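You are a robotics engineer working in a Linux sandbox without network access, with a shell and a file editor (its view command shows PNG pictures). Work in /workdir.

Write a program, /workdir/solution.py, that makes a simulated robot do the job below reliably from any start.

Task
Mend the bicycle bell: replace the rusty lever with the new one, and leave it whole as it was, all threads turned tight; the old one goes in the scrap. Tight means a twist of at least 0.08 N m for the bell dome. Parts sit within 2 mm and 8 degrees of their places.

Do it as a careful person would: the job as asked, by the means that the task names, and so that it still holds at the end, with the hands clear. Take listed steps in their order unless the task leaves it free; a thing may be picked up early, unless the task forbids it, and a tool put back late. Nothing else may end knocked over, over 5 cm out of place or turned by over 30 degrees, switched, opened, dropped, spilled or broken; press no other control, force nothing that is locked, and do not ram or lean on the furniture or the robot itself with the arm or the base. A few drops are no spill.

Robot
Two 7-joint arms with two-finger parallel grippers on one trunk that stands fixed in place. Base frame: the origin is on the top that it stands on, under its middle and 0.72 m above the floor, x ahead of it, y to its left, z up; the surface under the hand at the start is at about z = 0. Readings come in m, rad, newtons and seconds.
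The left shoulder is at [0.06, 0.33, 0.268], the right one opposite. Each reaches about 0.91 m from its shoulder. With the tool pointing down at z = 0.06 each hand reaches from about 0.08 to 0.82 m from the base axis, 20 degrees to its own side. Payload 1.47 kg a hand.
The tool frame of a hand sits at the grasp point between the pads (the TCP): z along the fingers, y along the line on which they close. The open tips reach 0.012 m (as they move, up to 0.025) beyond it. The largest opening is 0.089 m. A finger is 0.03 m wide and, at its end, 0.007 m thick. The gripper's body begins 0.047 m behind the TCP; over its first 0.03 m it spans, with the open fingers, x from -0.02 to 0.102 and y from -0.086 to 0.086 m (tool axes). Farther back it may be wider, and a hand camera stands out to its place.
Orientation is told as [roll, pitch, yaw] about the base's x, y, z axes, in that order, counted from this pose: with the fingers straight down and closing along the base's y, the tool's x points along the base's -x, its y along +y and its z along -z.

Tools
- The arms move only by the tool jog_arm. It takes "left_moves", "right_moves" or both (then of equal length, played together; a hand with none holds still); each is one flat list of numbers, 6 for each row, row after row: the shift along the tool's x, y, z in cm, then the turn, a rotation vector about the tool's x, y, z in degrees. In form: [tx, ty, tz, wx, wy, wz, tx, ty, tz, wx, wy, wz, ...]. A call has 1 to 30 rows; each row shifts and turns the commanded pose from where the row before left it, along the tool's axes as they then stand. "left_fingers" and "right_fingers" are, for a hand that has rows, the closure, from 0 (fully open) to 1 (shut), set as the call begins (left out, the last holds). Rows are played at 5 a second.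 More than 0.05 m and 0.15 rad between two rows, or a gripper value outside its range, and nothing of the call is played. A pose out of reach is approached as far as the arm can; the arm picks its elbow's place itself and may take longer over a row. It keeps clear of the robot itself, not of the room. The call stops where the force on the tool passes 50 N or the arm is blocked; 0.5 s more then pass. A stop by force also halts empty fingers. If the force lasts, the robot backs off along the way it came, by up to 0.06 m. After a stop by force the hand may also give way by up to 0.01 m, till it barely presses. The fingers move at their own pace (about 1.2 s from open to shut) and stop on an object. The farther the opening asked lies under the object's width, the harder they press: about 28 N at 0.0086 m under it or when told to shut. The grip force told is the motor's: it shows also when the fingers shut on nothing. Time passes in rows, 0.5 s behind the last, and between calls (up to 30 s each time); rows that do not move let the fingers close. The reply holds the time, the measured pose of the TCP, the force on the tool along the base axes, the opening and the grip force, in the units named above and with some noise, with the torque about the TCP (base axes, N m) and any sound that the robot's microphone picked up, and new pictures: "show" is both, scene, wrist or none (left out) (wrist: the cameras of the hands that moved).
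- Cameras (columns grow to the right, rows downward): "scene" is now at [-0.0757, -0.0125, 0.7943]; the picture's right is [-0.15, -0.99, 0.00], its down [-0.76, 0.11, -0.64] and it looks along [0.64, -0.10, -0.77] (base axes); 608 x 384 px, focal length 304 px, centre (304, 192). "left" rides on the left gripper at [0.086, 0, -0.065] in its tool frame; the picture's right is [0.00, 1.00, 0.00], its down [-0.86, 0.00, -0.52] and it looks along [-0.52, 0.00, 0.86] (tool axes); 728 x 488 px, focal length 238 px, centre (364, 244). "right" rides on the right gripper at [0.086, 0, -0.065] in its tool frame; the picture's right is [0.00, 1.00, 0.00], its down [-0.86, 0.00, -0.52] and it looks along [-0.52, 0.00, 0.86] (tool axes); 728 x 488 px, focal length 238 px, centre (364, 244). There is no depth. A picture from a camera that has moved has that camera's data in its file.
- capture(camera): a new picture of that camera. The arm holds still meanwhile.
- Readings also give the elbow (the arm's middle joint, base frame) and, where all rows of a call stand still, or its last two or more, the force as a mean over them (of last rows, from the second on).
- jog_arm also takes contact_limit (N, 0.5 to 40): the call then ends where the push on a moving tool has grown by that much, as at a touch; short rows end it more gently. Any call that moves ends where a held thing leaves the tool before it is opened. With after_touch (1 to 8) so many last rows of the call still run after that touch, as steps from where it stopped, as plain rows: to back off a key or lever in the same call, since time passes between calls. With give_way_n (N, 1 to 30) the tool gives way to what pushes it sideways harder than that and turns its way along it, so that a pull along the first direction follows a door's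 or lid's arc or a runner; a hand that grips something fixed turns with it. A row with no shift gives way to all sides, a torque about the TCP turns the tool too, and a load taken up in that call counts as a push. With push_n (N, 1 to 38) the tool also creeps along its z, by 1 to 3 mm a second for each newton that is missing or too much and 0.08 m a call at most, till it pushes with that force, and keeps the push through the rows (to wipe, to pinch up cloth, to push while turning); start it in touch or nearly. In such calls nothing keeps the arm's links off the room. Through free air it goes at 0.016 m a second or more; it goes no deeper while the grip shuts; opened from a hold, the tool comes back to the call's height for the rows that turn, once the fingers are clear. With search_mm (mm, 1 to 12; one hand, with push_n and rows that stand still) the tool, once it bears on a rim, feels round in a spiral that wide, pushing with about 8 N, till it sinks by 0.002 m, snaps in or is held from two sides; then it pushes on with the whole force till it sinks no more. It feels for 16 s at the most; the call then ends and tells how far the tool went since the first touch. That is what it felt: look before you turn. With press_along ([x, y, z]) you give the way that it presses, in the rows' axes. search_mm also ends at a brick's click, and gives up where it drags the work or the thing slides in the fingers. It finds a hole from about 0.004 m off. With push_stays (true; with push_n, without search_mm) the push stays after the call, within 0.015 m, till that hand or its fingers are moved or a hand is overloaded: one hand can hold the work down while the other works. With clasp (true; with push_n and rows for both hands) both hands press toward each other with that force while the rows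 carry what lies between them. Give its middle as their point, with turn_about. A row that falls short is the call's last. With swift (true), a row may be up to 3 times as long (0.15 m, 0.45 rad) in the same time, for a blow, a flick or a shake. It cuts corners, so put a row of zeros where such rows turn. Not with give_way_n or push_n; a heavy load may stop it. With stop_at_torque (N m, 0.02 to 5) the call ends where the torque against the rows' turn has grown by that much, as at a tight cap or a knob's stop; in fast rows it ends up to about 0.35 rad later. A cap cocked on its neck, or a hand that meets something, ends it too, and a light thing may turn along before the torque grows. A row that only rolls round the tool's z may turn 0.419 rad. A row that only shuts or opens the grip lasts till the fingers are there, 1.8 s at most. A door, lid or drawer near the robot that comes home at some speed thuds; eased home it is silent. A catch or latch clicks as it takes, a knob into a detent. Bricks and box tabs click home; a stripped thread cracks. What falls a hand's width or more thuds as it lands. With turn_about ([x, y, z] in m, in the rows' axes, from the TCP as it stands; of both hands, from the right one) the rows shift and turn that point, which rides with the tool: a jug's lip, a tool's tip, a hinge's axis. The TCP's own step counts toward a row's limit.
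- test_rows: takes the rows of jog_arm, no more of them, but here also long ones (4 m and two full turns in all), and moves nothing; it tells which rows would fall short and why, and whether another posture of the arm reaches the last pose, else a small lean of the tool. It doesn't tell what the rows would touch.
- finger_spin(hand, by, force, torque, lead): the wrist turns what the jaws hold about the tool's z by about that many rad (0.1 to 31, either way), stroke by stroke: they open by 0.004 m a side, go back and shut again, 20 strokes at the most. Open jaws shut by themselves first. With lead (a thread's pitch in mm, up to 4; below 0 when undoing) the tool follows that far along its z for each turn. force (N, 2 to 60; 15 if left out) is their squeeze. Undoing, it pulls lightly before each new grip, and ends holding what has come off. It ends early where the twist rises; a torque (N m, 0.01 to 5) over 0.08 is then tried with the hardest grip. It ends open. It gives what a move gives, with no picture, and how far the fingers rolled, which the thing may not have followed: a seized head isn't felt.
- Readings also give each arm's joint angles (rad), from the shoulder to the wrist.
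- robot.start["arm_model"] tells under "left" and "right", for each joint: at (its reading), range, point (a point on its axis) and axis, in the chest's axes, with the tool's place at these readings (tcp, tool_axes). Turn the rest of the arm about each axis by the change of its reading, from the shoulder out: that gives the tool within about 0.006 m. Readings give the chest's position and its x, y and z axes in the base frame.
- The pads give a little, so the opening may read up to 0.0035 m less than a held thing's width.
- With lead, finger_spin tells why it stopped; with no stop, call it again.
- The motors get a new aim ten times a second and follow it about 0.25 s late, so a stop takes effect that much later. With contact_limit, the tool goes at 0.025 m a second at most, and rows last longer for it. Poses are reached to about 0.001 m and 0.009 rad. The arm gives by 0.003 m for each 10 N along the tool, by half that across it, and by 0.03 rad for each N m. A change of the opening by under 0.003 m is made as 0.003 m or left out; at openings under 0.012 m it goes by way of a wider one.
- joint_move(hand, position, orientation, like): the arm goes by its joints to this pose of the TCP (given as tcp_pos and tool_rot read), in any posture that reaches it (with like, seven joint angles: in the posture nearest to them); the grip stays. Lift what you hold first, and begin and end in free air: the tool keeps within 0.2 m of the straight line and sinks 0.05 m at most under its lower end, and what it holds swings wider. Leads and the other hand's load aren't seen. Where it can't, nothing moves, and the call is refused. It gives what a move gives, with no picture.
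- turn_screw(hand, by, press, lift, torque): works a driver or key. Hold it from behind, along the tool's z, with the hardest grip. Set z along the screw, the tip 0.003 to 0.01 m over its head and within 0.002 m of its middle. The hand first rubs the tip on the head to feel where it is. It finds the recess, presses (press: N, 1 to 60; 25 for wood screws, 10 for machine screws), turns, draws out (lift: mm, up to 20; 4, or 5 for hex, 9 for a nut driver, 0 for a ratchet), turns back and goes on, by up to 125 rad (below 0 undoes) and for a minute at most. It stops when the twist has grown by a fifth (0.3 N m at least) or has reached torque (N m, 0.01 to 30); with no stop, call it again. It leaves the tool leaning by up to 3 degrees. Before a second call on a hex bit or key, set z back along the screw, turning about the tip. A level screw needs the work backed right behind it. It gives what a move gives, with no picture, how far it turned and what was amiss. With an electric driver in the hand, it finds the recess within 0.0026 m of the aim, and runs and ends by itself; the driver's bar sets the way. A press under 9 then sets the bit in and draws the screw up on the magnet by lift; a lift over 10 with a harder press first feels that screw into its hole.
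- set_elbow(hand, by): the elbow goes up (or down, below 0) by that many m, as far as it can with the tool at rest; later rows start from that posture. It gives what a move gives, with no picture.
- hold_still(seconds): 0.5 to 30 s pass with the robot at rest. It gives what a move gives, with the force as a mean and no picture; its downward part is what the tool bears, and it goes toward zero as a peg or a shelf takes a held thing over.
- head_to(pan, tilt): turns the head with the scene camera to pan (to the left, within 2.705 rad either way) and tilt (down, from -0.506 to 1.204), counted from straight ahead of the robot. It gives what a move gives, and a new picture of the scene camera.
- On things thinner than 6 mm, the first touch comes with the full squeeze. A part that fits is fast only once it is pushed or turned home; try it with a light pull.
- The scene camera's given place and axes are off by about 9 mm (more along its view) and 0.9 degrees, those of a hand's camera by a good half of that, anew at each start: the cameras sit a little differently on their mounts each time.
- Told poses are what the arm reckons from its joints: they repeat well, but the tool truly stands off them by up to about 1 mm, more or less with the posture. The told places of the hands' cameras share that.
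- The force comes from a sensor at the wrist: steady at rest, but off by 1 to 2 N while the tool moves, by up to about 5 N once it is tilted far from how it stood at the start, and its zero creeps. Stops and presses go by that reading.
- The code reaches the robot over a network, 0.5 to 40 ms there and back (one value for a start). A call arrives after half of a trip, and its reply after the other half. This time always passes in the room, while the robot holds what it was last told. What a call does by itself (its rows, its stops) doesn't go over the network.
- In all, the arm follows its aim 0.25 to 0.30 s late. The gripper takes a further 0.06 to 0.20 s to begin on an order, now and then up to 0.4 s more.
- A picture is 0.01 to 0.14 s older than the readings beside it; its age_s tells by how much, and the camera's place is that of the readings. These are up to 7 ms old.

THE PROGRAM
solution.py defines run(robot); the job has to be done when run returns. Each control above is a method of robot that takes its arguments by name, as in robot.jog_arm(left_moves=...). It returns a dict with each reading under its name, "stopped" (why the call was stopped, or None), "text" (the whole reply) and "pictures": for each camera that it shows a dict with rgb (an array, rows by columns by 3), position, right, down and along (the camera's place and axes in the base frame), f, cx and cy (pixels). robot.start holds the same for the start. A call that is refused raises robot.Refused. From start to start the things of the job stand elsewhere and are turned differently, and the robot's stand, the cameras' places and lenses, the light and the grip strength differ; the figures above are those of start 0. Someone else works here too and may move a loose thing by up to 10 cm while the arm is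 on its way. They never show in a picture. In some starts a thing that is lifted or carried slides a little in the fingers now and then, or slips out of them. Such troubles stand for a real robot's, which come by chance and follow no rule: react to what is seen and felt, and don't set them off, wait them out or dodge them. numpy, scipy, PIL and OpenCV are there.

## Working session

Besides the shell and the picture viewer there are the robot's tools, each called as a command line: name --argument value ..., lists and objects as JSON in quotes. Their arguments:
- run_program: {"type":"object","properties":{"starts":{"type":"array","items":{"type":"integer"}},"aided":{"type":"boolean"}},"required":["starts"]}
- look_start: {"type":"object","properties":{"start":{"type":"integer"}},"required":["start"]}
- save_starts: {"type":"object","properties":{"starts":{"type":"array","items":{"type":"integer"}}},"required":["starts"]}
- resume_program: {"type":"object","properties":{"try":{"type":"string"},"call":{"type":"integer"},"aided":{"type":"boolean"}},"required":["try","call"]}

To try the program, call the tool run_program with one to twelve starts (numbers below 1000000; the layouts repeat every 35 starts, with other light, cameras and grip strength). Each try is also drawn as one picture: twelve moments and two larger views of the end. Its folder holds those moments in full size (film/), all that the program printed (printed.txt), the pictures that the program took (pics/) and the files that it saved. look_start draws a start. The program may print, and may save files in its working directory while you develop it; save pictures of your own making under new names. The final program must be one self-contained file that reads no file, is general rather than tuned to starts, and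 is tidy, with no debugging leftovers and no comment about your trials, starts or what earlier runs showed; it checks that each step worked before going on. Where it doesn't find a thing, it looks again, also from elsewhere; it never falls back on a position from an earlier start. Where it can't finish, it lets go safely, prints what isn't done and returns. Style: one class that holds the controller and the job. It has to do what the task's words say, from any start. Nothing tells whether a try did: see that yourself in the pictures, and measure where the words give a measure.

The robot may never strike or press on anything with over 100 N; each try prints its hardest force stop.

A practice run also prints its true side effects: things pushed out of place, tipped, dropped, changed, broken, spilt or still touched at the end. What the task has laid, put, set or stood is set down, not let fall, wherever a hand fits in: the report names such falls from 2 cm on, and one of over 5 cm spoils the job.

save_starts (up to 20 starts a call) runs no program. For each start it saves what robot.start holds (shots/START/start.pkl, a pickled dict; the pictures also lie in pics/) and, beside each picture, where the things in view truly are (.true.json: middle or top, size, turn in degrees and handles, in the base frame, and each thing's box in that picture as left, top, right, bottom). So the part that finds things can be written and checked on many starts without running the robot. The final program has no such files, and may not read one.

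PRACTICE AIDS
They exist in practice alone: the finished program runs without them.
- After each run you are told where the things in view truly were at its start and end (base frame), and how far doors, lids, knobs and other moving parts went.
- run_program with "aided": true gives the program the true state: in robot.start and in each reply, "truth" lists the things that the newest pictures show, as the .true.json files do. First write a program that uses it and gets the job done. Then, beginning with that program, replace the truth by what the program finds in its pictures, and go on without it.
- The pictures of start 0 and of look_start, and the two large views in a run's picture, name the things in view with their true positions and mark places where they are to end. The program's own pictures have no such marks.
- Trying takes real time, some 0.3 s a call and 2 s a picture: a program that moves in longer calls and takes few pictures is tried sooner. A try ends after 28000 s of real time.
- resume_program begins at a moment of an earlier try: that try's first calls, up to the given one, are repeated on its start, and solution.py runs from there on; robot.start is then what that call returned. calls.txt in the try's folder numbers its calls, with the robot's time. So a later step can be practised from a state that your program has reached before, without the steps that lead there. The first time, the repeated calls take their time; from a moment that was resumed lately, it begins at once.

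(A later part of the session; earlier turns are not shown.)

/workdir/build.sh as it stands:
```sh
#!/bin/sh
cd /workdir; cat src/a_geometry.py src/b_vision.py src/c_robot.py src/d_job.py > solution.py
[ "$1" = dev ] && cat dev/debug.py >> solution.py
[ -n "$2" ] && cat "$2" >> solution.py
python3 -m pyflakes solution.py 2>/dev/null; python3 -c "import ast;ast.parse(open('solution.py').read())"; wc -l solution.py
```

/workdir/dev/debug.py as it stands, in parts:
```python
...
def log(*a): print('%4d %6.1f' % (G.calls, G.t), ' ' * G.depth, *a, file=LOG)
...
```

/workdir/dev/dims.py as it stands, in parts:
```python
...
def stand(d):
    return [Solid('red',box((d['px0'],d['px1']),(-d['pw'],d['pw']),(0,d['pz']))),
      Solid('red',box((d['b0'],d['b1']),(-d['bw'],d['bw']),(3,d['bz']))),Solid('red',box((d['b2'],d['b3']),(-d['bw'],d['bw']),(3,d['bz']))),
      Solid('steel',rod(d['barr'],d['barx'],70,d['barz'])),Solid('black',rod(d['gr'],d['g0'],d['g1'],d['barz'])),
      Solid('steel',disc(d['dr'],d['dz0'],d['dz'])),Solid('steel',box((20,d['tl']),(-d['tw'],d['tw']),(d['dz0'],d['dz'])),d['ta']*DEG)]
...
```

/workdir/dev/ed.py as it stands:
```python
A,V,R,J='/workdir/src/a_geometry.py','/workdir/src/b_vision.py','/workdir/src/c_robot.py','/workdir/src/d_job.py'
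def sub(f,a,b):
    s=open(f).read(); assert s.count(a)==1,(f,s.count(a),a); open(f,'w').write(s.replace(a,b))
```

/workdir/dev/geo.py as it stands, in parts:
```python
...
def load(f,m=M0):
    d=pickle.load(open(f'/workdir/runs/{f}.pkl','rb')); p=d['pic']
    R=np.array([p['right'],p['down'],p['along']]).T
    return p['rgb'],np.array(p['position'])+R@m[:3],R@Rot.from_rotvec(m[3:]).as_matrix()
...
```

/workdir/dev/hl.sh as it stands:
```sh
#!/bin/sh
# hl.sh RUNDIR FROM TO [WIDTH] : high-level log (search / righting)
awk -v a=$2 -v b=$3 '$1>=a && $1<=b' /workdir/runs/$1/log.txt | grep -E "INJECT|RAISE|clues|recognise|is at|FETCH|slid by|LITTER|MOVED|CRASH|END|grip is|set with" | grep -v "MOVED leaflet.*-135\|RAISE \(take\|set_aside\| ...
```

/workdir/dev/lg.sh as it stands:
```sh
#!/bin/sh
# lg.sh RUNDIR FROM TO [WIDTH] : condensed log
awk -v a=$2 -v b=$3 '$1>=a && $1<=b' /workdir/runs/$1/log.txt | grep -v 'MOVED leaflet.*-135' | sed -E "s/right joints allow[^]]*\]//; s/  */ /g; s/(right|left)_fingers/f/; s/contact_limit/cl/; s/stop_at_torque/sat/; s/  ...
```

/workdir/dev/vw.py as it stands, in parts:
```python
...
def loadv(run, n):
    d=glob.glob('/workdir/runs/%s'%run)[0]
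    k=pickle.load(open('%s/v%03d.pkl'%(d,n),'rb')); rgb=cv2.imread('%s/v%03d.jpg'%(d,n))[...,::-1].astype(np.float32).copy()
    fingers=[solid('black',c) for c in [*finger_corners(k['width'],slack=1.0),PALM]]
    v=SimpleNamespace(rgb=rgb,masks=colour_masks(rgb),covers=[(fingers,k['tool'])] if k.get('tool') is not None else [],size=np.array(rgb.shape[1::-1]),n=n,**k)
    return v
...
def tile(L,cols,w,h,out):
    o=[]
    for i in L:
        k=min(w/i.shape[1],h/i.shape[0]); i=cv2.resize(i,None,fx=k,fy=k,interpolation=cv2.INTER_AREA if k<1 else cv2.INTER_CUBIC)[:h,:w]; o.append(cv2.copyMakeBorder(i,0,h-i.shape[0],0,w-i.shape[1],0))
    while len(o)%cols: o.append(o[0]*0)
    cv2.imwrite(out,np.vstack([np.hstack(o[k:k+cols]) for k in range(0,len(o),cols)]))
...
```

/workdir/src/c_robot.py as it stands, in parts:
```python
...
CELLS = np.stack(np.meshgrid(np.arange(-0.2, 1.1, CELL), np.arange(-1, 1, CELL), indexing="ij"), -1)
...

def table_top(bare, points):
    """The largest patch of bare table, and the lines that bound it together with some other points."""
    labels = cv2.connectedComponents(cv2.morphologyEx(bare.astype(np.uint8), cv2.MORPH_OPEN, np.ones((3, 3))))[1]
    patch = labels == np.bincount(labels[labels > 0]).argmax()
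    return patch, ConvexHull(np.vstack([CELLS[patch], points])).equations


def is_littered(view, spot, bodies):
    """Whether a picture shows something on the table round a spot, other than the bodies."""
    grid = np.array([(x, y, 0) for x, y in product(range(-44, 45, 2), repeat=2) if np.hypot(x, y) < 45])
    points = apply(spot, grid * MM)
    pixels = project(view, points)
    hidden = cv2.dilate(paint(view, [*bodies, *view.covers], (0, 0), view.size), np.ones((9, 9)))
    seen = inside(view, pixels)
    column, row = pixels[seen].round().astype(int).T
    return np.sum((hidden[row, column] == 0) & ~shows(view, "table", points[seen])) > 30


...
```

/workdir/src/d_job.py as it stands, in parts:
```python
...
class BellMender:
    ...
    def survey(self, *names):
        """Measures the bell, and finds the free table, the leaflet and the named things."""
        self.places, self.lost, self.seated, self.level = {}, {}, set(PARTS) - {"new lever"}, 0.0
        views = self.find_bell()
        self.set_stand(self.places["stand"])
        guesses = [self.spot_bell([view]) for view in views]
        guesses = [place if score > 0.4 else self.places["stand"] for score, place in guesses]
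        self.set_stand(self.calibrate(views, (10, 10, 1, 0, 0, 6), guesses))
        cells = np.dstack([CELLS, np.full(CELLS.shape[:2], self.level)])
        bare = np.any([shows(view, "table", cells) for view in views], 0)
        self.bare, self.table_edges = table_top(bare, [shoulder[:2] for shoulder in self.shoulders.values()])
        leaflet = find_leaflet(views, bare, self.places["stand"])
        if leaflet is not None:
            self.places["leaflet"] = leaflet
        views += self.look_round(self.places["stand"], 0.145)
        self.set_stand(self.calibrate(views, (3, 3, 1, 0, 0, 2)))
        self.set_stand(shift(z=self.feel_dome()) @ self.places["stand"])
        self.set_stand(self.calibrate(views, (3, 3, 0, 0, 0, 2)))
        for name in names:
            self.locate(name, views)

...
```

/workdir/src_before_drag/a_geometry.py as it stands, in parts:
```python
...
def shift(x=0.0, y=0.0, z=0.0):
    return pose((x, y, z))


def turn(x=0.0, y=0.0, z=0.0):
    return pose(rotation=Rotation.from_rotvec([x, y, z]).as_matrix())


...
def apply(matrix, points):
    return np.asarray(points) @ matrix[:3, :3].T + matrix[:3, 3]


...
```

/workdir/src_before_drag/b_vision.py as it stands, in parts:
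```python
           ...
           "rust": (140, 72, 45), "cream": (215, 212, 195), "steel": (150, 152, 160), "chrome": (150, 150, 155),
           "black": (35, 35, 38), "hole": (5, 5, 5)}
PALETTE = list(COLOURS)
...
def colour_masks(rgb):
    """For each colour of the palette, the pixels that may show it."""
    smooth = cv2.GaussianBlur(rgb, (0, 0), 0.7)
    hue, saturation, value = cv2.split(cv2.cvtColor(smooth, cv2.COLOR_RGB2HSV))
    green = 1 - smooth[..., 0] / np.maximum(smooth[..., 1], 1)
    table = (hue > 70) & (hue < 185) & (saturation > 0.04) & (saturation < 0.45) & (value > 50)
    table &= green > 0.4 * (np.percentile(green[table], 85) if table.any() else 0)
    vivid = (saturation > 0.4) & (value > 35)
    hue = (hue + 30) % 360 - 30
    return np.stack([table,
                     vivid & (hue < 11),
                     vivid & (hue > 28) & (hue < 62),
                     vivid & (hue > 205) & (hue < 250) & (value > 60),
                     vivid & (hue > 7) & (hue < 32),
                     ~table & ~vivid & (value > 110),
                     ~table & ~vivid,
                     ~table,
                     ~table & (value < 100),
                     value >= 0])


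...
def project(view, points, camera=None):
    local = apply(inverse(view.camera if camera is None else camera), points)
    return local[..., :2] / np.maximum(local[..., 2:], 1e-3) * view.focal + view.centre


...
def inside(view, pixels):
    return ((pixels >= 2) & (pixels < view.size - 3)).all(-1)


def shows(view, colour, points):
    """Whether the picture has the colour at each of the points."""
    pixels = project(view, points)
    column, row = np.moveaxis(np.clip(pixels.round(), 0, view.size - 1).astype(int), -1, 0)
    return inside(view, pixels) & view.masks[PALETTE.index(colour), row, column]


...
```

View /workdir/view/t317.png

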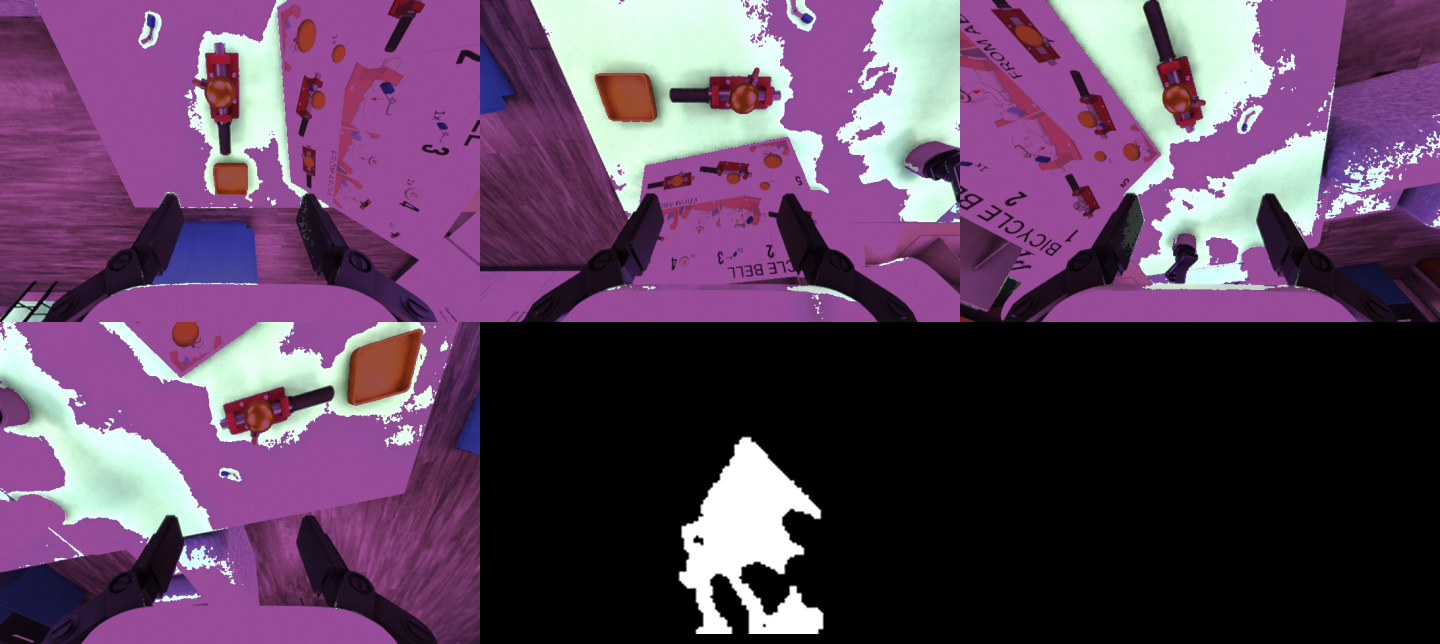

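```bash
cd /workdir; cat > /tmp/gl.py <<'EOF'
exec(open('/workdir/dev/vw.py').read())
seen={}
for d in sorted(glob.glob('runs/0*_start*')):
    s=int(d.split('start')[1])
    if os.path.exists(d+'/v007.pkl') and open(d+'/log.txt').readline().split()[0]=='0': seen[s]=d
R=[]
for s,d in seen.items():
    try:
        ks=[pickle.load(open('%s/v%03d.pkl'%(d,n),'rb')) for n in range(8)]
        c=np.array(ks[3]['truth']['bell dome']['centre']); 
    except Exception as e: continue
    g=[]
    for n,k in enumerate(ks):
        rgb=cv2.GaussianBlur(cv2.imread('%s/v%03d.jpg'%(d,n)),(0,0),1)
        v=SimpleNamespace(size=np.array(rgb.shape[1::-1]),**k)
        yaw=np.radians(ks[3]['truth']['bell dome']['yaw'])
        pts=np.array([(x,y,0) for x in np.arange(-.2,.15,.01) for y in np.arange(-.2,.1,.01)]); pts=apply(shift(*c[:2])@turn(z=yaw),pts)
        px=project(v,pts); ok=inside(v,px)&(px[:,1]<280); px=px[ok].astype(int)
        val=rgb[px[:,1],px[:,0]].astype(float)
        g.append((val.min(1)>240).mean() if len(px) else 0)
    R.append((np.mean(g[:4]),np.mean(g[4:]),s,d.split('/')[1]))
R.sort(reverse=True); print(len(R))
for r in R[:22]: print('%.2f %.2f L%d'%(r[0],r[1],r[2]%35),r[3])
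pickle.dump(R,open('/tmp/glare.pkl','wb'))
EOF
python3 /tmp/gl.py
```

```text
149
0.37 0.43 L2 062_start317
0.04 0.05 L31 062_start276
0.03 0.02 L20 061_start265
0.03 0.04 L14 040_start154
0.03 0.02 L8 060_start253
0.03 0.02 L13 035_start48
0.03 0.01 L29 035_start64
0.02 0.02 L29 053_start239
0.02 0.02 L14 040_start119
0.02 0.02 L4 060_start249
0.02 0.02 L3 044_start213
0.02 0.01 L20 035_start55
0.02 0.02 L15 061_start260
0.02 0.02 L3 039_start38
0.02 0.02 L14 036_start84
0.02 0.01 L30 062_start275
0.02 0.02 L13 047_start223
0.02 0.02 L25 039_start60
0.02 0.02 L8 045_start218
0.02 0.00 L25 041_start200
0.02 0.02 L20 047_start230
0.02 0.00 L25 061_start270
```

```bash
cd /workdir; cat > /tmp/gl2.py <<'EOF'
exec(open('/workdir/dev/vw.py').read())
R=pickle.load(open('/tmp/glare.pkl','rb')); O=[]
for _,_,s,d in R:
    d='runs/'+d; ks=[pickle.load(open('%s/v%03d.pkl'%(d,n),'rb')) for n in range(4)]; t=ks[3]['truth']['bell dome']; vals=[]
    for n,k in enumerate(ks):
        rgb=cv2.GaussianBlur(cv2.imread('%s/v%03d.jpg'%(d,n)),(0,0),1)[...,::-1]; v=SimpleNamespace(size=np.array(rgb.shape[1::-1]),**k)
        pts=np.array([(x,y,0) for x in np.arange(-.2,.15,.01) for y in np.arange(-.2,-.06,.01)]); pts=apply(shift(*t['centre'][:2])@turn(z=np.radians(t['yaw'])),pts)
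        px=project(v,pts); px=px[inside(v,px)&(px[:,1]<280)].astype(int); vals.append(rgb[px[:,1],px[:,0]])
    vals=np.concatenate(vals); O.append((*np.median(vals,0),np.percentile(vals[:,0],90),s))
O=np.array(sorted(O,reverse=True)).astype(int)
for o in O[:10]: print(o,'L%d'%(o[4]%35))
print(np.percentile(O[:,:3],[0,5,25,50,75,95],axis=0)); print([o[:3].tolist() for o in O if o[4]%35 in (2,6,27)])
EOF
python3 /tmp/gl2.py; ls runs/062_start317/pics | head -5; python3 - <<'EOF'
exec(open('/workdir/dev/vw.py').read())
fs=sorted(glob.glob('runs/062_start317/pics/000*.png')); 
L=[cv2.imread(f) for f in fs]+[cv2.imread('runs/062_start317/v%03d.jpg'%n) for n in (5,9,33)]
tile(L,3,480,322,'view/t317.png')
EOF
```

```text
[244 254 254 254 317] L2
[210 246 217 228 276] L31
[205 235 210 216 241] L31
[203 230 195 219  76] L6
[202 223 181 215  45] L10
[201 223 190 216 220] L10
[194 223 198 213  66] L31
[194 213 184 205 282] L2
[192 226 195 208 277] L32
[192 218 188 204 252] L7
[[120.  143.  122. ]
 [132.4 164.8 143. ]
 [149.  177.  155. ]
 [162.  193.  167. ]
 [175.  205.  179. ]
 [193.2 223.  195.6]]
[[244, 254, 254], [203, 230, 195], [194, 213, 184], [189, 219, 178], [188, 211, 194], [185, 201, 180], [184, 216, 200], [181, 204, 179], [180, 207, 187], [179, 205, 188], [177, 198, 161], [176, 197, 177], [175, 207, 175], [174, 196, 165], [173, 197, 164], [172, 211, 201], [169, 192, 173], [167, 195, 167], [164, 199, 182], [163, 200, 178], [158, 190, 164], [154, 177, 162], [152, 190, 173], [142, 193, 181], [140, 166, 145]]
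000_left.json
000_left.png
000_right.json
000_right.png
000_scene.json
```

View /workdir/view/t317.png

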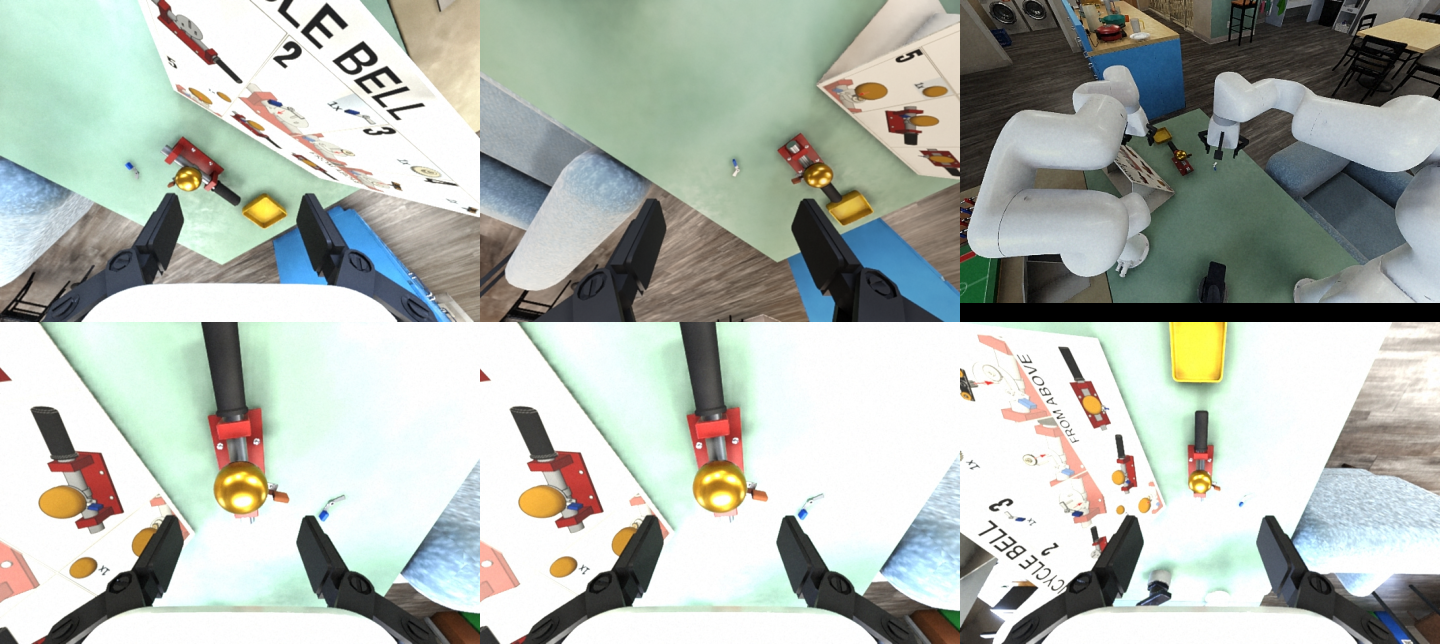

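```bash
cd /workdir; cp -r src src_before_glare; cat > /tmp/e4.py <<'EOF'
exec(open('/workdir/dev/ed.py').read())
sub(V,'''"black": (35, 35, 38), "hole": (5, 5, 5)}''','''"black": (35, 35, 38), "hole": (5, 5, 5), "glare": (255, 255, 255)}''')
sub(V,'''                     value >= 0])''','''                     value >= 0,
                     smooth.min(2) > 230])''')
sub(R,'''def table_top(bare, points):
    """The largest patch of bare table, and the lines that bound it together with some other points."""
    labels = cv2.connectedComponents(cv2.morphologyEx(bare.astype(np.uint8), cv2.MORPH_OPEN, np.ones((3, 3))))[1]
''','''def table_top(bare, glare, points):
    """The largest patch of bare table, which glare does not part, and the lines round it and some other points."""
    bare = cv2.morphologyEx(bare.astype(np.uint8), cv2.MORPH_OPEN, np.ones((3, 3)))
    labels = cv2.connectedComponents(bare | glare)[1] * bare
''')
sub(J,'''        bare = np.any([shows(view, "table", cells) for view in views], 0)
        self.bare, self.table_edges = table_top(bare, [shoulder[:2] for shoulder in self.shoulders.values()])
''','''        bare, glare = (np.any([shows(view, colour, cells) for view in views], 0) for colour in ("table", "glare"))
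        self.bare, self.table_edges = table_top(bare, glare, [shoulder[:2] for shoulder in self.shoulders.values()])
''')
EOF
python3 /tmp/e4.py; awk 'length>120' src/*.py; cat > /tmp/gl3.py <<'EOF'
exec(open('/workdir/dev/vw.py').read())
R=pickle.load(open('/tmp/glare.pkl','rb')); L=[]
cells=np.dstack([CELLS,np.zeros(CELLS.shape[:2])]); sh=[(.06,.33),(.06,-.33)]
def area(e): return (CELLS@e[:,:2].T+e[:,2]<=0).all(-1)
for _,_,s,d in R:
    V=[loadv(d,n) for n in range(4)]
    bare,glare=(np.any([shows(v,c,cells) for v in V],0) for c in ('table','glare'))
    a,ea=table_top(bare,glare&False,sh); b,eb=table_top(bare,glare,sh)
    if area(eb).sum()-area(ea).sum()>50:
        print(d,'L%d'%(s%35),a.sum(),b.sum(),area(ea).sum(),area(eb).sum())
        im=np.dstack([a*255,b*255,glare*128+area(eb)*100]).astype('uint8')[::-1,::-1].copy(); cv2.putText(im,str(s),(2,12),0,.4,(255,255,255)); L.append(im)
tile(L[:20],5,300,195,'view/t317.png')
EOF
python3 /tmp/gl3.py
```

```text
062_start317 L2 2623 4840 4265 12238
061_start265 L20 7560 7595 9470 9569
060_start253 L8 6888 6904 9102 9706
035_start64 L29 7297 7343 9208 9849
053_start239 L29 7801 7850 9832 9975
060_start249 L4 7710 7775 10726 11364
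044_start213 L3 7626 7679 10147 10548
035_start55 L20 6782 6857 8573 11363
036_start84 L14 7110 7150 9791 9915
062_start275 L30 7608 7649 10128 10227
047_start223 L13 7677 7716 9758 9854
047_start230 L20 7265 7275 9184 9843
061_start270 L25 6910 6946 9197 9286
039_start39 L4 6860 6898 9687 9839
034_start4 L4 7304 7343 10314 10533
047_start225 L15 7194 7223 8929 9023
045_start214 L4 7109 7148 9997 10102
053_start243 L33 9987 10049 15071 15243
035_start44 L9 6680 6725 9895 10025
039_start65 L30 7134 7167 9793 9896
035_start69 L34 6448 6484 9605 9706
061_start268 L23 6984 6996 8880 8981
042_start272 L27 6311 6397 8660 8956
062_start277 L32 7789 8114 12261 18455
042_start132 L27 6556 6824 9188 10394
060_start245 L0 6387 6522 8482 13182
041_start167 L27 6785 6900 9043 9822
045_start342 L27 6688 6712 8934 9042
042_start237 L27 6427 6510 8608 8880
036_start62 L27 6847 6945 9073 9437
044_start307 L27 6333 6370 8691 8875
041_start204 L29 7088 7125 8967 9087
```

View /workdir/view/t317.png

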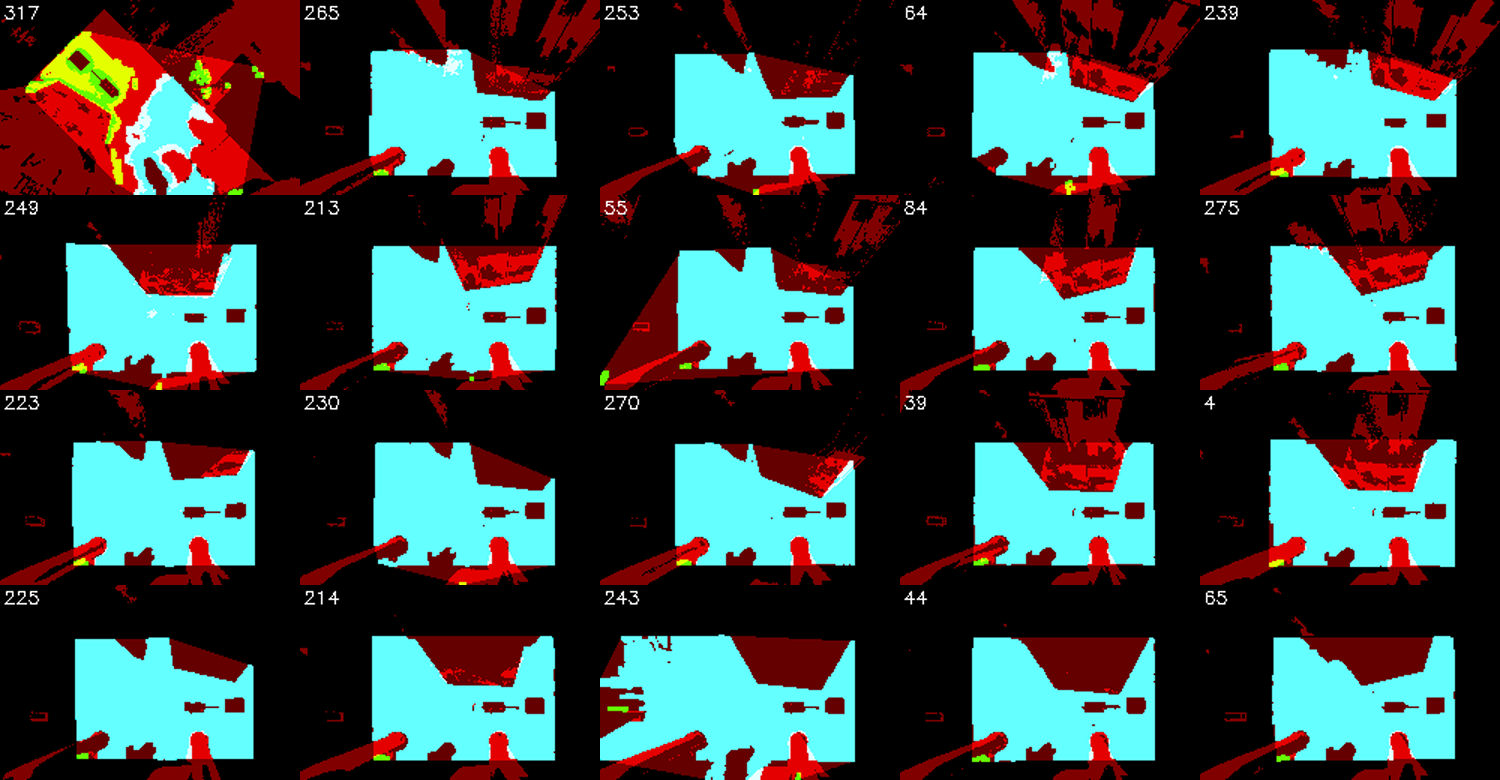

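```bash
cd /workdir; cp src_before_glare/* src/; cat > /tmp/gl3.py <<'EOF'
exec(open('/workdir/dev/vw.py').read())
R=pickle.load(open('/tmp/glare.pkl','rb')); L=[]
cells=np.dstack([CELLS,np.zeros(CELLS.shape[:2])]); O=[]
for _,_,s,d in R:
    V=[loadv(d,n) for n in range(4)]
    bare=np.any([shows(v,'table',cells) for v in V],0); c=np.array(V[3].truth['bell dome']['centre'][:2])
    labels = cv2.connectedComponents(cv2.morphologyEx(bare.astype(np.uint8), cv2.MORPH_OPEN, np.ones((3, 3))))[1]
    n=np.bincount(labels.ravel()); n[0]=0; o=np.argsort(-n)[:2]
    if len(n)>2: O.append((n[o[1]],n[o[0]],round(np.linalg.norm(CELLS[labels==o[1]]-c,axis=1).min(),2),d))
for o in sorted(O,reverse=True)[:14]: print(*o)
EOF
python3 /tmp/gl3.py
```

```text
1787 2623 0.04 062_start317
941 7314 1.08 035_start48
845 6849 1.08 033_start3
732 7462 1.04 035_start50
718 7107 0.95 047_start227
668 6796 1.25 062_start278
623 6759 1.2 039_start59
597 6923 0.82 045_start217
545 6824 1.18 040_start90
544 7126 1.29 061_start259
515 6550 1.22 042_start209
503 7710 0.93 060_start249
461 6943 1.27 041_start205
456 7194 1.18 047_start225
```

```bash
cd /workdir; cat > /tmp/e4.py <<'EOF'
exec(open('/workdir/dev/ed.py').read())
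s=open('/workdir/src/c_robot.py').read()
a=s.index('def table_top'); b=s.index('def is_littered')
new='''def table_top(bare, stand, points):
    """The bare table round the stand, which glare may split into patches, and the lines round it and some points."""
    labels = cv2.connectedComponents(cv2.morphologyEx(bare.astype(np.uint8), cv2.MORPH_OPEN, np.ones((3, 3))))[1]
    near = labels[(labels > 0) & (np.linalg.norm(CELLS - stand[:2, 3], axis=-1) < 0.35)]
    patches = np.isin(labels, near) & (np.bincount(labels.ravel())[labels] > 150)
    return patches, ConvexHull(np.vstack([CELLS[patches], stand[:2, 3], points])).equations


'''
open('/workdir/src/c_robot.py','w').write(s[:a]+new+s[b:])
sub(J,'''        self.bare, self.table_edges = table_top(bare, [shoulder[:2] for shoulder in self.shoulders.values()])
''','''        shoulders = [shoulder[:2] for shoulder in self.shoulders.values()]
        self.bare, self.table_edges = table_top(bare, self.places["stand"], shoulders)
''')
EOF
python3 /tmp/e4.py; awk 'length>120' src/*.py; cat > /tmp/gl3.py <<'EOF'
exec(open('/workdir/dev/vw.py').read())
R=pickle.load(open('/tmp/glare.pkl','rb')); L=[]
cells=np.dstack([CELLS,np.zeros(CELLS.shape[:2])]); sh=[(.06,.33),(.06,-.33)]
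for _,_,s,d in R:
    V=[loadv(d,n) for n in range(4)]
    bare=np.any([shows(v,'table',cells) for v in V],0); c=np.array(V[3].truth['bell dome']['centre'][:2])
    labels = cv2.connectedComponents(cv2.morphologyEx(bare.astype(np.uint8), cv2.MORPH_OPEN, np.ones((3, 3))))[1]
    old=labels == np.bincount(labels[labels > 0]).argmax(); new=table_top(bare,shift(*c),sh)[0]
    if (old!=new).any(): print(d,old.sum(),new.sum())
EOF
python3 /tmp/gl3.py; ./build.sh dev
```

```text
062_start317 2623 4410
1836 solution.py
```

run_program --starts '[317]' --aided true

```text
start 317: the program ran to its end; ended at 627 s after 400 calls; force stops 0; side effects: none; picture: runs/063_start317/film.png
truly, at the start (base frame, m): new lever middle [0.538, 0.09, 0.007], turned -49.0 degrees; bell dome middle [0.509, 0.269, 0.084], turned 45.0 degrees; rusty lever middle [0.525, 0.245, 0.073], turned 45.0 degrees; bikebell scrap top [0.686, 0.46, 0.004], turned 45.0 degrees; leaflet middle [0.365, 0.476, 0.133], turned 58.0 degrees; scrap middle [0.686, 0.46, 0.012], turned 45.0 degrees
truly, at the end (base frame, m): new lever middle [0.524, 0.244, 0.073], turned 43.0 degrees; bell dome middle [0.509, 0.269, 0.084], turned 50.0 degrees; rusty lever middle [0.687, 0.46, 0.011], turned -21.0 degrees; bikebell scrap top [0.686, 0.46, 0.004], turned 45.0 degrees; leaflet middle [0.365, 0.476, 0.133], turned 58.0 degrees; scrap middle [0.686, 0.46, 0.012], turned 45.0 degrees
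Mishap: the gear is not seen in its seat.
Mishap: the fingers did not get hold of the striker.
The bell is mended and the rusty lever is in the scrap.
```

```bash
cd /workdir; python3 dev/verdict.py 063; sh dev/hl.sh 063_start317 0 999 170 | head -20; grep -E "CONFIRM|-> confirm" -A2 runs/063_start317/log.txt | grep " fit " | awk '{print $4,$5,$6,$7,$8}' | sed 's/(.*//' | tr '\n' ';' | cut -c1-1500
```

```text
063_start317 L2 ok  400 y+2 the gear is not seen in its seat; the fingers did not get hold of the striker
41 clues tray 0.92(685 459 -0 y40 t0) TRUE [0.686,0.46,0.012] y45 t0
41 clues new lever 0.64(542 98 -0 y-160 t0) 0.29(505 73 -0 y50 t0) 0.16(741 567 -0 y50 t0) TRUE [0.538,0.09,0.007] y-49 t0
92 MOVED bell dome [0.509,0.269,0.086] 49 0 -> [0.509,0.269,0.09] 48 0
96 slid by [0 0 2 0 -0 0] TRUE [0.519,0,0.049] y65 t1
221 recognise [29,30,31,32] 0.55 (521 277 67 y-150 t0)
221 is at (522 277 65 y-151 t0) tilt 0 mid (522 277 71 y0 t0) True TRUE [0.522,0.277,0.072] y47 t0
225 MOVED striker [0.34,0,0.009] 4 0 -> [0.343,0.005,0.009] 4 2
227 MOVED striker [0.343,0.005,0.009] 4 2 -> [0.377,0.038,0.009] -6 180
229 RAISE close_on the fingers did not get hold of the striker
250 recognise [34,35,36,37] 0.93 (377 37 18 y173 t0)
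250 is at (377 37 18 y173 t0) tilt 180 mid (377 37 8 y0 t0) False TRUE [0.377,0.038,0.009] y-6 t180
250 FETCH striker
266 MOVED striker [0.356,-0.023,0.026] -141 68 -> [0.334,-0.041,0.005] -132 84
285 recognise [40,41,42,43] 0.90 (327 -34 4 y48 t83)
285 is at (327 -34 4 y-132 t83) tilt 84 mid (338 -44 5 y0 t0) False TRUE [0.334,-0.041,0.005] y-132 t84
285 FETCH striker
298 slid by [-0 0 -2 1 -0 -0] TRUE [0.36,-0.02,0.047] y-50 t2
304 MOVED striker [0.36,-0.02,0.012] -50 3 -> [0.359,-0.021,0.009] -50 0
400 END real 593 s cpu 66
dome v8 share 0.99 ;dome v11 share 1.00 ;striker v12 share 0.88 ;striker v14 share 1.00 ;gear v15 share 0.50 ;gear v17 share 0.88 ;rusty lever v18 share 0.96;tray v19 share 0.96 ;rusty lever v20 share 0.94;new lever v21 share 0.92;new lever v24 share 0.74;gear v25 share 0.93 ;gear v28 share 0.38 ;striker v33 share 0.99 ;striker v38 share 0.72 ;striker v44 share 0.80 ;striker v47 share 0.96 ;striker v48 share 1.00 ;striker v51 share 0.82 ;new lever v52 share 0.79;striker v53 share 0.89 ;dome v54 share 1.00 ;new lever v57 share 0.82;
```

run_program --starts '[1017,1052,1087,1021,1056,1091,1042,1077,1015,1016,1018,1020]' --aided true

```text
start 1017: the program ran to its end; ended at 447 s after 286 calls; force stops 0; side effects: none; picture: runs/064_start1017/film.png
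truly, at the start (base frame, m): new lever middle [0.538, 0.091, 0.007], turned -49.0 degrees; bell dome middle [0.509, 0.269, 0.084], turned 45.0 degrees; rusty lever middle [0.525, 0.245, 0.073], turned 45.0 degrees; bikebell scrap top [0.686, 0.46, 0.004], turned 45.0 degrees; leaflet middle [0.365, 0.476, 0.133], turned 58.0 degrees
truly, at the end (base frame, m): new lever middle [0.524, 0.244, 0.073], turned 43.0 degrees; bell dome middle [0.509, 0.269, 0.084], turned 49.0 degrees; rusty lever middle [0.687, 0.459, 0.011], turned -20.0 degrees; bikebell scrap top [0.686, 0.46, 0.004], turned 45.0 degrees; leaflet middle [0.365, 0.476, 0.133], turned 58.0 degrees; scrap middle [0.686, 0.46, 0.012], turned 45.0 degrees
The bell is mended and the rusty lever is in the scrap.

start 1052: the program ran to its end; ended at 449 s after 284 calls; force stops 0; side effects: none; picture: runs/064_start1052/film.png
truly, at the start (base frame, m): new lever middle [0.538, 0.09, 0.007], turned -49.0 degrees; bell dome middle [0.509, 0.269, 0.084], turned 45.0 degrees; rusty lever middle [0.525, 0.245, 0.073], turned 45.0 degrees; bikebell scrap top [0.686, 0.46, 0.004], turned 45.0 degrees; leaflet middle [0.365, 0.476, 0.133], turned 58.0 degrees
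truly, at the end (base frame, m): new lever middle [0.525, 0.244, 0.073], turned 44.0 degrees; bell dome middle [0.509, 0.269, 0.084], turned 52.0 degrees; rusty lever middle [0.687, 0.458, 0.011], turned -20.0 degrees; bikebell scrap top [0.686, 0.46, 0.004], turned 45.0 degrees; leaflet middle [0.365, 0.476, 0.133], turned 58.0 degrees; scrap middle [0.686, 0.46, 0.012], turned 45.0 degrees
The bell is mended and the rusty lever is in the scrap.

start 1087: the program ran to its end; ended at 455 s after 289 calls; force stops 0; side effects: none; picture: runs/064_start1087/film.png
truly, at the start (base frame, m): new lever middle [0.538, 0.091, 0.007], turned -49.0 degrees; bell dome middle [0.509, 0.269, 0.084], turned 45.0 degrees; rusty lever middle [0.525, 0.245, 0.073], turned 45.0 degrees; bikebell scrap top [0.686, 0.46, 0.004], turned 45.0 degrees; leaflet middle [0.365, 0.476, 0.133], turned 58.0 degrees; scrap middle [0.686, 0.46, 0.012], turned 45.0 degrees
truly, at the end (base frame, m): new lever middle [0.525, 0.245, 0.073], turned 44.0 degrees; bell dome middle [0.509, 0.269, 0.084], turned 47.0 degrees; rusty lever middle [0.686, 0.46, 0.011], turned -20.0 degrees; bikebell scrap top [0.686, 0.46, 0.004], turned 45.0 degrees; leaflet middle [0.365, 0.476, 0.133], turned 58.0 degrees; scrap middle [0.686, 0.46, 0.012], turned 45.0 degrees
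The bell is mended and the rusty lever is in the scrap.

start 1021: the program ran to its end; ended at 474 s after 303 calls; force stops 0; side effects: none; picture: runs/064_start1021/film.png
truly, at the start (base frame, m): new lever middle [0.632, 0.147, 0.007], turned -18.0 degrees; bell dome middle [0.509, 0.269, 0.084], turned 45.0 degrees; rusty lever middle [0.525, 0.245, 0.073], turned 45.0 degrees; bikebell scrap top [0.686, 0.46, 0.004], turned 45.0 degrees; leaflet middle [0.368, 0.444, 0.133], turned 55.0 degrees; scrap middle [0.686, 0.46, 0.012], turned 45.0 degrees
truly, at the end (base frame, m): new lever middle [0.525, 0.245, 0.073], turned 44.0 degrees; bell dome middle [0.509, 0.269, 0.084], turned 52.0 degrees; rusty lever middle [0.687, 0.459, 0.011], turned 25.0 degrees; bikebell scrap top [0.686, 0.46, 0.004], turned 45.0 degrees; leaflet middle [0.368, 0.444, 0.133], turned 55.0 degrees; scrap middle [0.686, 0.46, 0.012], turned 45.0 degrees
The bell is mended and the rusty lever is in the scrap.

start 1056: the program ran to its end; ended at 548 s after 357 calls; force stops 0; side effects: none; picture: runs/064_start1056/film.png
truly, at the start (base frame, m): new lever middle [0.632, 0.147, 0.007], turned -18.0 degrees; bell dome middle [0.509, 0.269, 0.084], turned 45.0 degrees; rusty lever middle [0.525, 0.245, 0.073], turned 45.0 degrees; bikebell scrap top [0.686, 0.46, 0.004], turned 45.0 degrees; leaflet middle [0.368, 0.444, 0.133], turned 55.0 degrees
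truly, at the end (base frame, m): new lever middle [0.525, 0.245, 0.073], turned 45.0 degrees; bell dome middle [0.509, 0.269, 0.084], turned 48.0 degrees; rusty lever middle [0.687, 0.46, 0.011], turned 70.0 degrees; bikebell scrap top [0.686, 0.46, 0.004], turned 45.0 degrees; leaflet middle [0.368, 0.444, 0.133], turned 55.0 degrees; scrap middle [0.686, 0.46, 0.012], turned 45.0 degrees
Mishap: the dome has slid in the fingers.
Mishap: the dome has slid in the fingers.
The bell is mended and the rusty lever is in the scrap.

start 1091: the program ran to its end; ended at 512 s after 324 calls; force stops 0; side effects: none; picture: runs/064_start1091/film.png
truly, at the start (base frame, m): new lever middle [0.632, 0.147, 0.007], turned -18.0 degrees; bell dome middle [0.509, 0.269, 0.084], turned 45.0 degrees; rusty lever middle [0.525, 0.245, 0.073], turned 45.0 degrees; bikebell scrap top [0.686, 0.46, 0.004], turned 45.0 degrees; leaflet middle [0.368, 0.444, 0.133], turned 55.0 degrees
truly, at the end (base frame, m): new lever middle [0.524, 0.245, 0.073], turned 44.0 degrees; bell dome middle [0.509, 0.269, 0.084], turned 53.0 degrees; rusty lever middle [0.686, 0.46, 0.011], turned 71.0 degrees; bikebell scrap top [0.686, 0.46, 0.004], turned 45.0 degrees; leaflet middle [0.368, 0.444, 0.133], turned 55.0 degrees; scrap middle [0.686, 0.46, 0.012], turned 45.0 degrees
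Mishap: the fingers did not get hold of the new lever.
The bell is mended and the rusty lever is in the scrap.

start 1042: the program ran to its end; ended at 776 s after 500 calls; force stops 0; side effects: none; picture: runs/064_start1042/film.png
truly, at the start (base frame, m): new lever middle [0.551, -0.063, 0.007], turned 119.0 degrees; bell dome middle [0.438, 0.127, 0.084], turned 45.0 degrees; rusty lever middle [0.454, 0.104, 0.073], turned 45.0 degrees; bikebell scrap top [0.615, 0.318, 0.004], turned 45.0 degrees; scrap middle [0.615, 0.318, 0.012], turned 45.0 degrees; leaflet middle [0.212, 0.237, 0.133], turned 43.0 degrees
truly, at the end (base frame, m): new lever middle [0.454, 0.104, 0.073], turned 45.0 degrees; bell dome middle [0.438, 0.127, 0.084], turned 47.0 degrees; rusty lever middle [0.615, 0.318, 0.011], turned 76.0 degrees; bikebell scrap top [0.615, 0.318, 0.004], turned 45.0 degrees; leaflet middle [0.229, 0.227, 0.133], turned 44.0 degrees; scrap middle [0.615, 0.318, 0.012], turned 45.0 degrees
Mishap: the gear slipped out of the fingers.
Mishap: the gear slipped out of the fingers.
The bell is mended and the rusty lever is in the scrap.

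start 1077: the program ran to its end; ended at 649 s after 408 calls; force stops 0; side effects: none; picture: runs/064_start1077/film.png
truly, at the start (base frame, m): new lever middle [0.551, -0.063, 0.007], turned 119.0 degrees; bell dome middle [0.438, 0.127, 0.084], turned 45.0 degrees; rusty lever middle [0.454, 0.104, 0.073], turned 45.0 degrees; bikebell scrap top [0.615, 0.318, 0.004], turned 45.0 degrees; leaflet middle [0.212, 0.237, 0.133], turned 43.0 degrees; scrap middle [0.615, 0.318, 0.012], turned 45.0 degrees
truly, at the end (base frame, m): new lever middle [0.454, 0.103, 0.073], turned 44.0 degrees; bell dome middle [0.438, 0.127, 0.084], turned 50.0 degrees; rusty lever middle [0.615, 0.319, 0.011], turned 76.0 degrees; bikebell scrap top [0.615, 0.318, 0.004], turned 45.0 degrees; leaflet middle [0.228, 0.227, 0.133], turned 44.0 degrees; scrap middle [0.615, 0.318, 0.012], turned 45.0 degrees
Mishap: the fingers did not get hold of the new lever.
The bell is mended and the rusty lever is in the scrap.

start 1015: the program ran to its end; ended at 451 s after 294 calls; force stops 0; side effects: none; picture: runs/064_start1015/film.png
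truly, at the start (base frame, m): new lever middle [0.392, -0.171, 0.007], turned 112.0 degrees; bell dome middle [0.55, -0.07, 0.084], turned 0.0 degrees; rusty lever middle [0.544, -0.098, 0.073], turned 0.0 degrees; bikebell scrap top [0.81, -0.06, 0.004], turned 0.0 degrees; leaflet middle [0.628, 0.165, 0.133], turned 5.0 degrees
truly, at the end (base frame, m): new lever middle [0.544, -0.098, 0.073], turned 0.0 degrees; bell dome middle [0.55, -0.07, 0.084], turned 1.0 degrees; rusty lever middle [0.813, -0.06, 0.011], turned -11.0 degrees; bikebell scrap top [0.81, -0.06, 0.004], turned 0.0 degrees; leaflet middle [0.628, 0.165, 0.133], turned 5.0 degrees; scrap middle [0.81, -0.06, 0.012], turned 0.0 degrees
The bell is mended and the rusty lever is in the scrap.

start 1016: the program ran to its end; ended at 538 s after 366 calls; force stops 0; side effects: none; picture: runs/064_start1016/film.png
truly, at the start (base frame, m): new lever middle [0.214, -0.208, 0.007], turned -155.0 degrees; bell dome middle [0.28, -0.3, 0.084], turned -90.0 degrees; rusty lever middle [0.252, -0.294, 0.073], turned -90.0 degrees; bikebell scrap top [0.29, -0.56, 0.004], turned -90.0 degrees; leaflet middle [0.56, -0.322, 0.133], turned -75.0 degrees; scrap middle [0.29, -0.56, 0.012], turned -90.0 degrees
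truly, at the end (base frame, m): new lever middle [0.252, -0.294, 0.073], turned -90.0 degrees; bell dome middle [0.28, -0.3, 0.084], turned -79.0 degrees; rusty lever middle [0.288, -0.558, 0.011], turned -151.0 degrees; bikebell scrap top [0.29, -0.56, 0.004], turned -90.0 degrees; leaflet middle [0.56, -0.322, 0.133], turned -75.0 degrees; scrap middle [0.29, -0.56, 0.012], turned -90.0 degrees
Mishap: the gear is not where it was.
The bell is mended and the rusty lever is in the scrap.

start 1018: the program ran to its end; ended at 445 s after 287 calls; force stops 0; side effects: none; picture: runs/064_start1018/film.png
truly, at the start (base frame, m): new lever middle [0.344, -0.134, 0.007], turned -54.0 degrees; bell dome middle [0.28, -0.3, 0.084], turned -90.0 degrees; rusty lever middle [0.252, -0.294, 0.073], turned -90.0 degrees; bikebell scrap top [0.29, -0.56, 0.004], turned -90.0 degrees; scrap middle [0.29, -0.56, 0.012], turned -90.0 degrees; leaflet middle [0.573, -0.303, 0.133], turned -82.0 degrees
truly, at the end (base frame, m): new lever middle [0.252, -0.294, 0.073], turned -90.0 degrees; bell dome middle [0.28, -0.3, 0.084], turned -90.0 degrees; rusty lever middle [0.288, -0.559, 0.011], turned -151.0 degrees; bikebell scrap top [0.29, -0.56, 0.004], turned -90.0 degrees; leaflet middle [0.573, -0.303, 0.133], turned -82.0 degrees; scrap middle [0.29, -0.56, 0.012], turned -90.0 degrees
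The bell is mended and the rusty lever is in the scrap.

start 1020: the program ran to its end; ended at 506 s after 324 calls; force stops 0; side effects: none; picture: runs/064_start1020/film.png
truly, at the start (base frame, m): new lever middle [0.559, -0.186, 0.007], turned 148.0 degrees; bell dome middle [0.55, -0.07, 0.084], turned 0.0 degrees; rusty lever middle [0.544, -0.098, 0.073], turned 0.0 degrees; bikebell scrap top [0.81, -0.06, 0.004], turned 0.0 degrees; leaflet middle [0.626, 0.211, 0.133], turned -14.0 degrees
truly, at the end (base frame, m): new lever middle [0.544, -0.098, 0.073], turned -1.0 degrees; bell dome middle [0.55, -0.07, 0.084], turned 3.0 degrees; rusty lever middle [0.811, -0.058, 0.011], turned -12.0 degrees; bikebell scrap top [0.81, -0.06, 0.004], turned 0.0 degrees; leaflet middle [0.626, 0.211, 0.133], turned -14.0 degrees; scrap middle [0.81, -0.06, 0.012], turned 0.0 degrees
Mishap: the striker slipped out of the fingers.
The bell is mended and the rusty lever is in the scrap.
```

```bash
cd /workdir; python3 dev/verdict.py 064
```

```text
064_start1015 L0 ok  294 y+1 
064_start1016 L1 ok  366 y+151 the gear is not where it was
064_start1017 L2 ok  286 y+11 
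064_start1018 L3 ok  287 y+2 
064_start1020 L5 ok  324 y+3 the striker slipped out of the fingers
064_start1021 L6 ok  303 y+1 
064_start1042 L27 ok  500 y+171 the gear slipped out of the fingers; the gear slipped out of the fingers
064_start1052 L2 ok  284 y+1 
064_start1056 L6 ok  357 y+4 the dome has slid in the fingers; the dome has slid in the fingers
064_start1077 L27 ok  408 y+1 the fingers did not get hold of the new lever
064_start1087 L2 ok  289 y+0 
064_start1091 L6 ok  324 y+2 the fingers did not get hold of the new lever
```

```bash
cd /workdir; for s in 1077 1042; do grep -n "MOVED leaflet" runs/064_start$s/log.txt | grep -v "\-135" | head -8 | cut -c1-130; done; sh dev/lg.sh 064_start1077 0 14 150 | head -24
```

```text
533: 324  489.9        MOVED leaflet [0.212, 0.237, 0.133] 43.0 0 -> [0.229, 0.227, 0.133] 44.0 0
 0 0.0 SURVEY tray new lever
 0 0.0 FIND_BELL
 0 0.0 USE left
 1 3.1 . r 3 (433.4 -330.1 360.3 y0.0 t0.1) F [0. -0.2 0.1] Tz 0.0 w88.9 
 2 6.8 . r joint 0 (169.5 -566.0 449.9 y115.1 t0.2) F [0.1 0.1 0.2] Tz 0.0 w88.9 
 3 8.0 . l 3 (418.8 281.6 359.8 y0.0 t0.1) F [0.3 0.1 -0.1] Tz 0.0 w88.9 
 4 10.3 . l joint 0 (437.0 122.4 360.0 y15.8 t0.1) F [0.1 -0.2 -0.2] Tz 0.0 w88.9 
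 6 12.5 . l 4 {f: 0.0} (461.9 175.0 330.1 y24.3 t0.1) F [0. -0.1 -0.2] Tz 0.0 w88.9 
 7 12.5 look v0
 9 14.8 . l 8 {f: 0.0} (461.7 175.4 330.1 y69.4 t0.1) F [0.3 -0.2 0.1] Tz 0.0 w88.9 
 10 17.0 . l 8 {f: 0.0} (462.4 176.9 329.9 y113.9 t0.3) F [0. 0.1 -0.1] Tz 0.0 w88.9 
 11 17.0 look v1
 13 20.3 . l 13 {f: 0.0} (403.6 71.0 329.9 y-172.0 t0.3) F [0.2 -0.1 -0.2] Tz 0.0 w88.9 
 14 20.3 look v2
```

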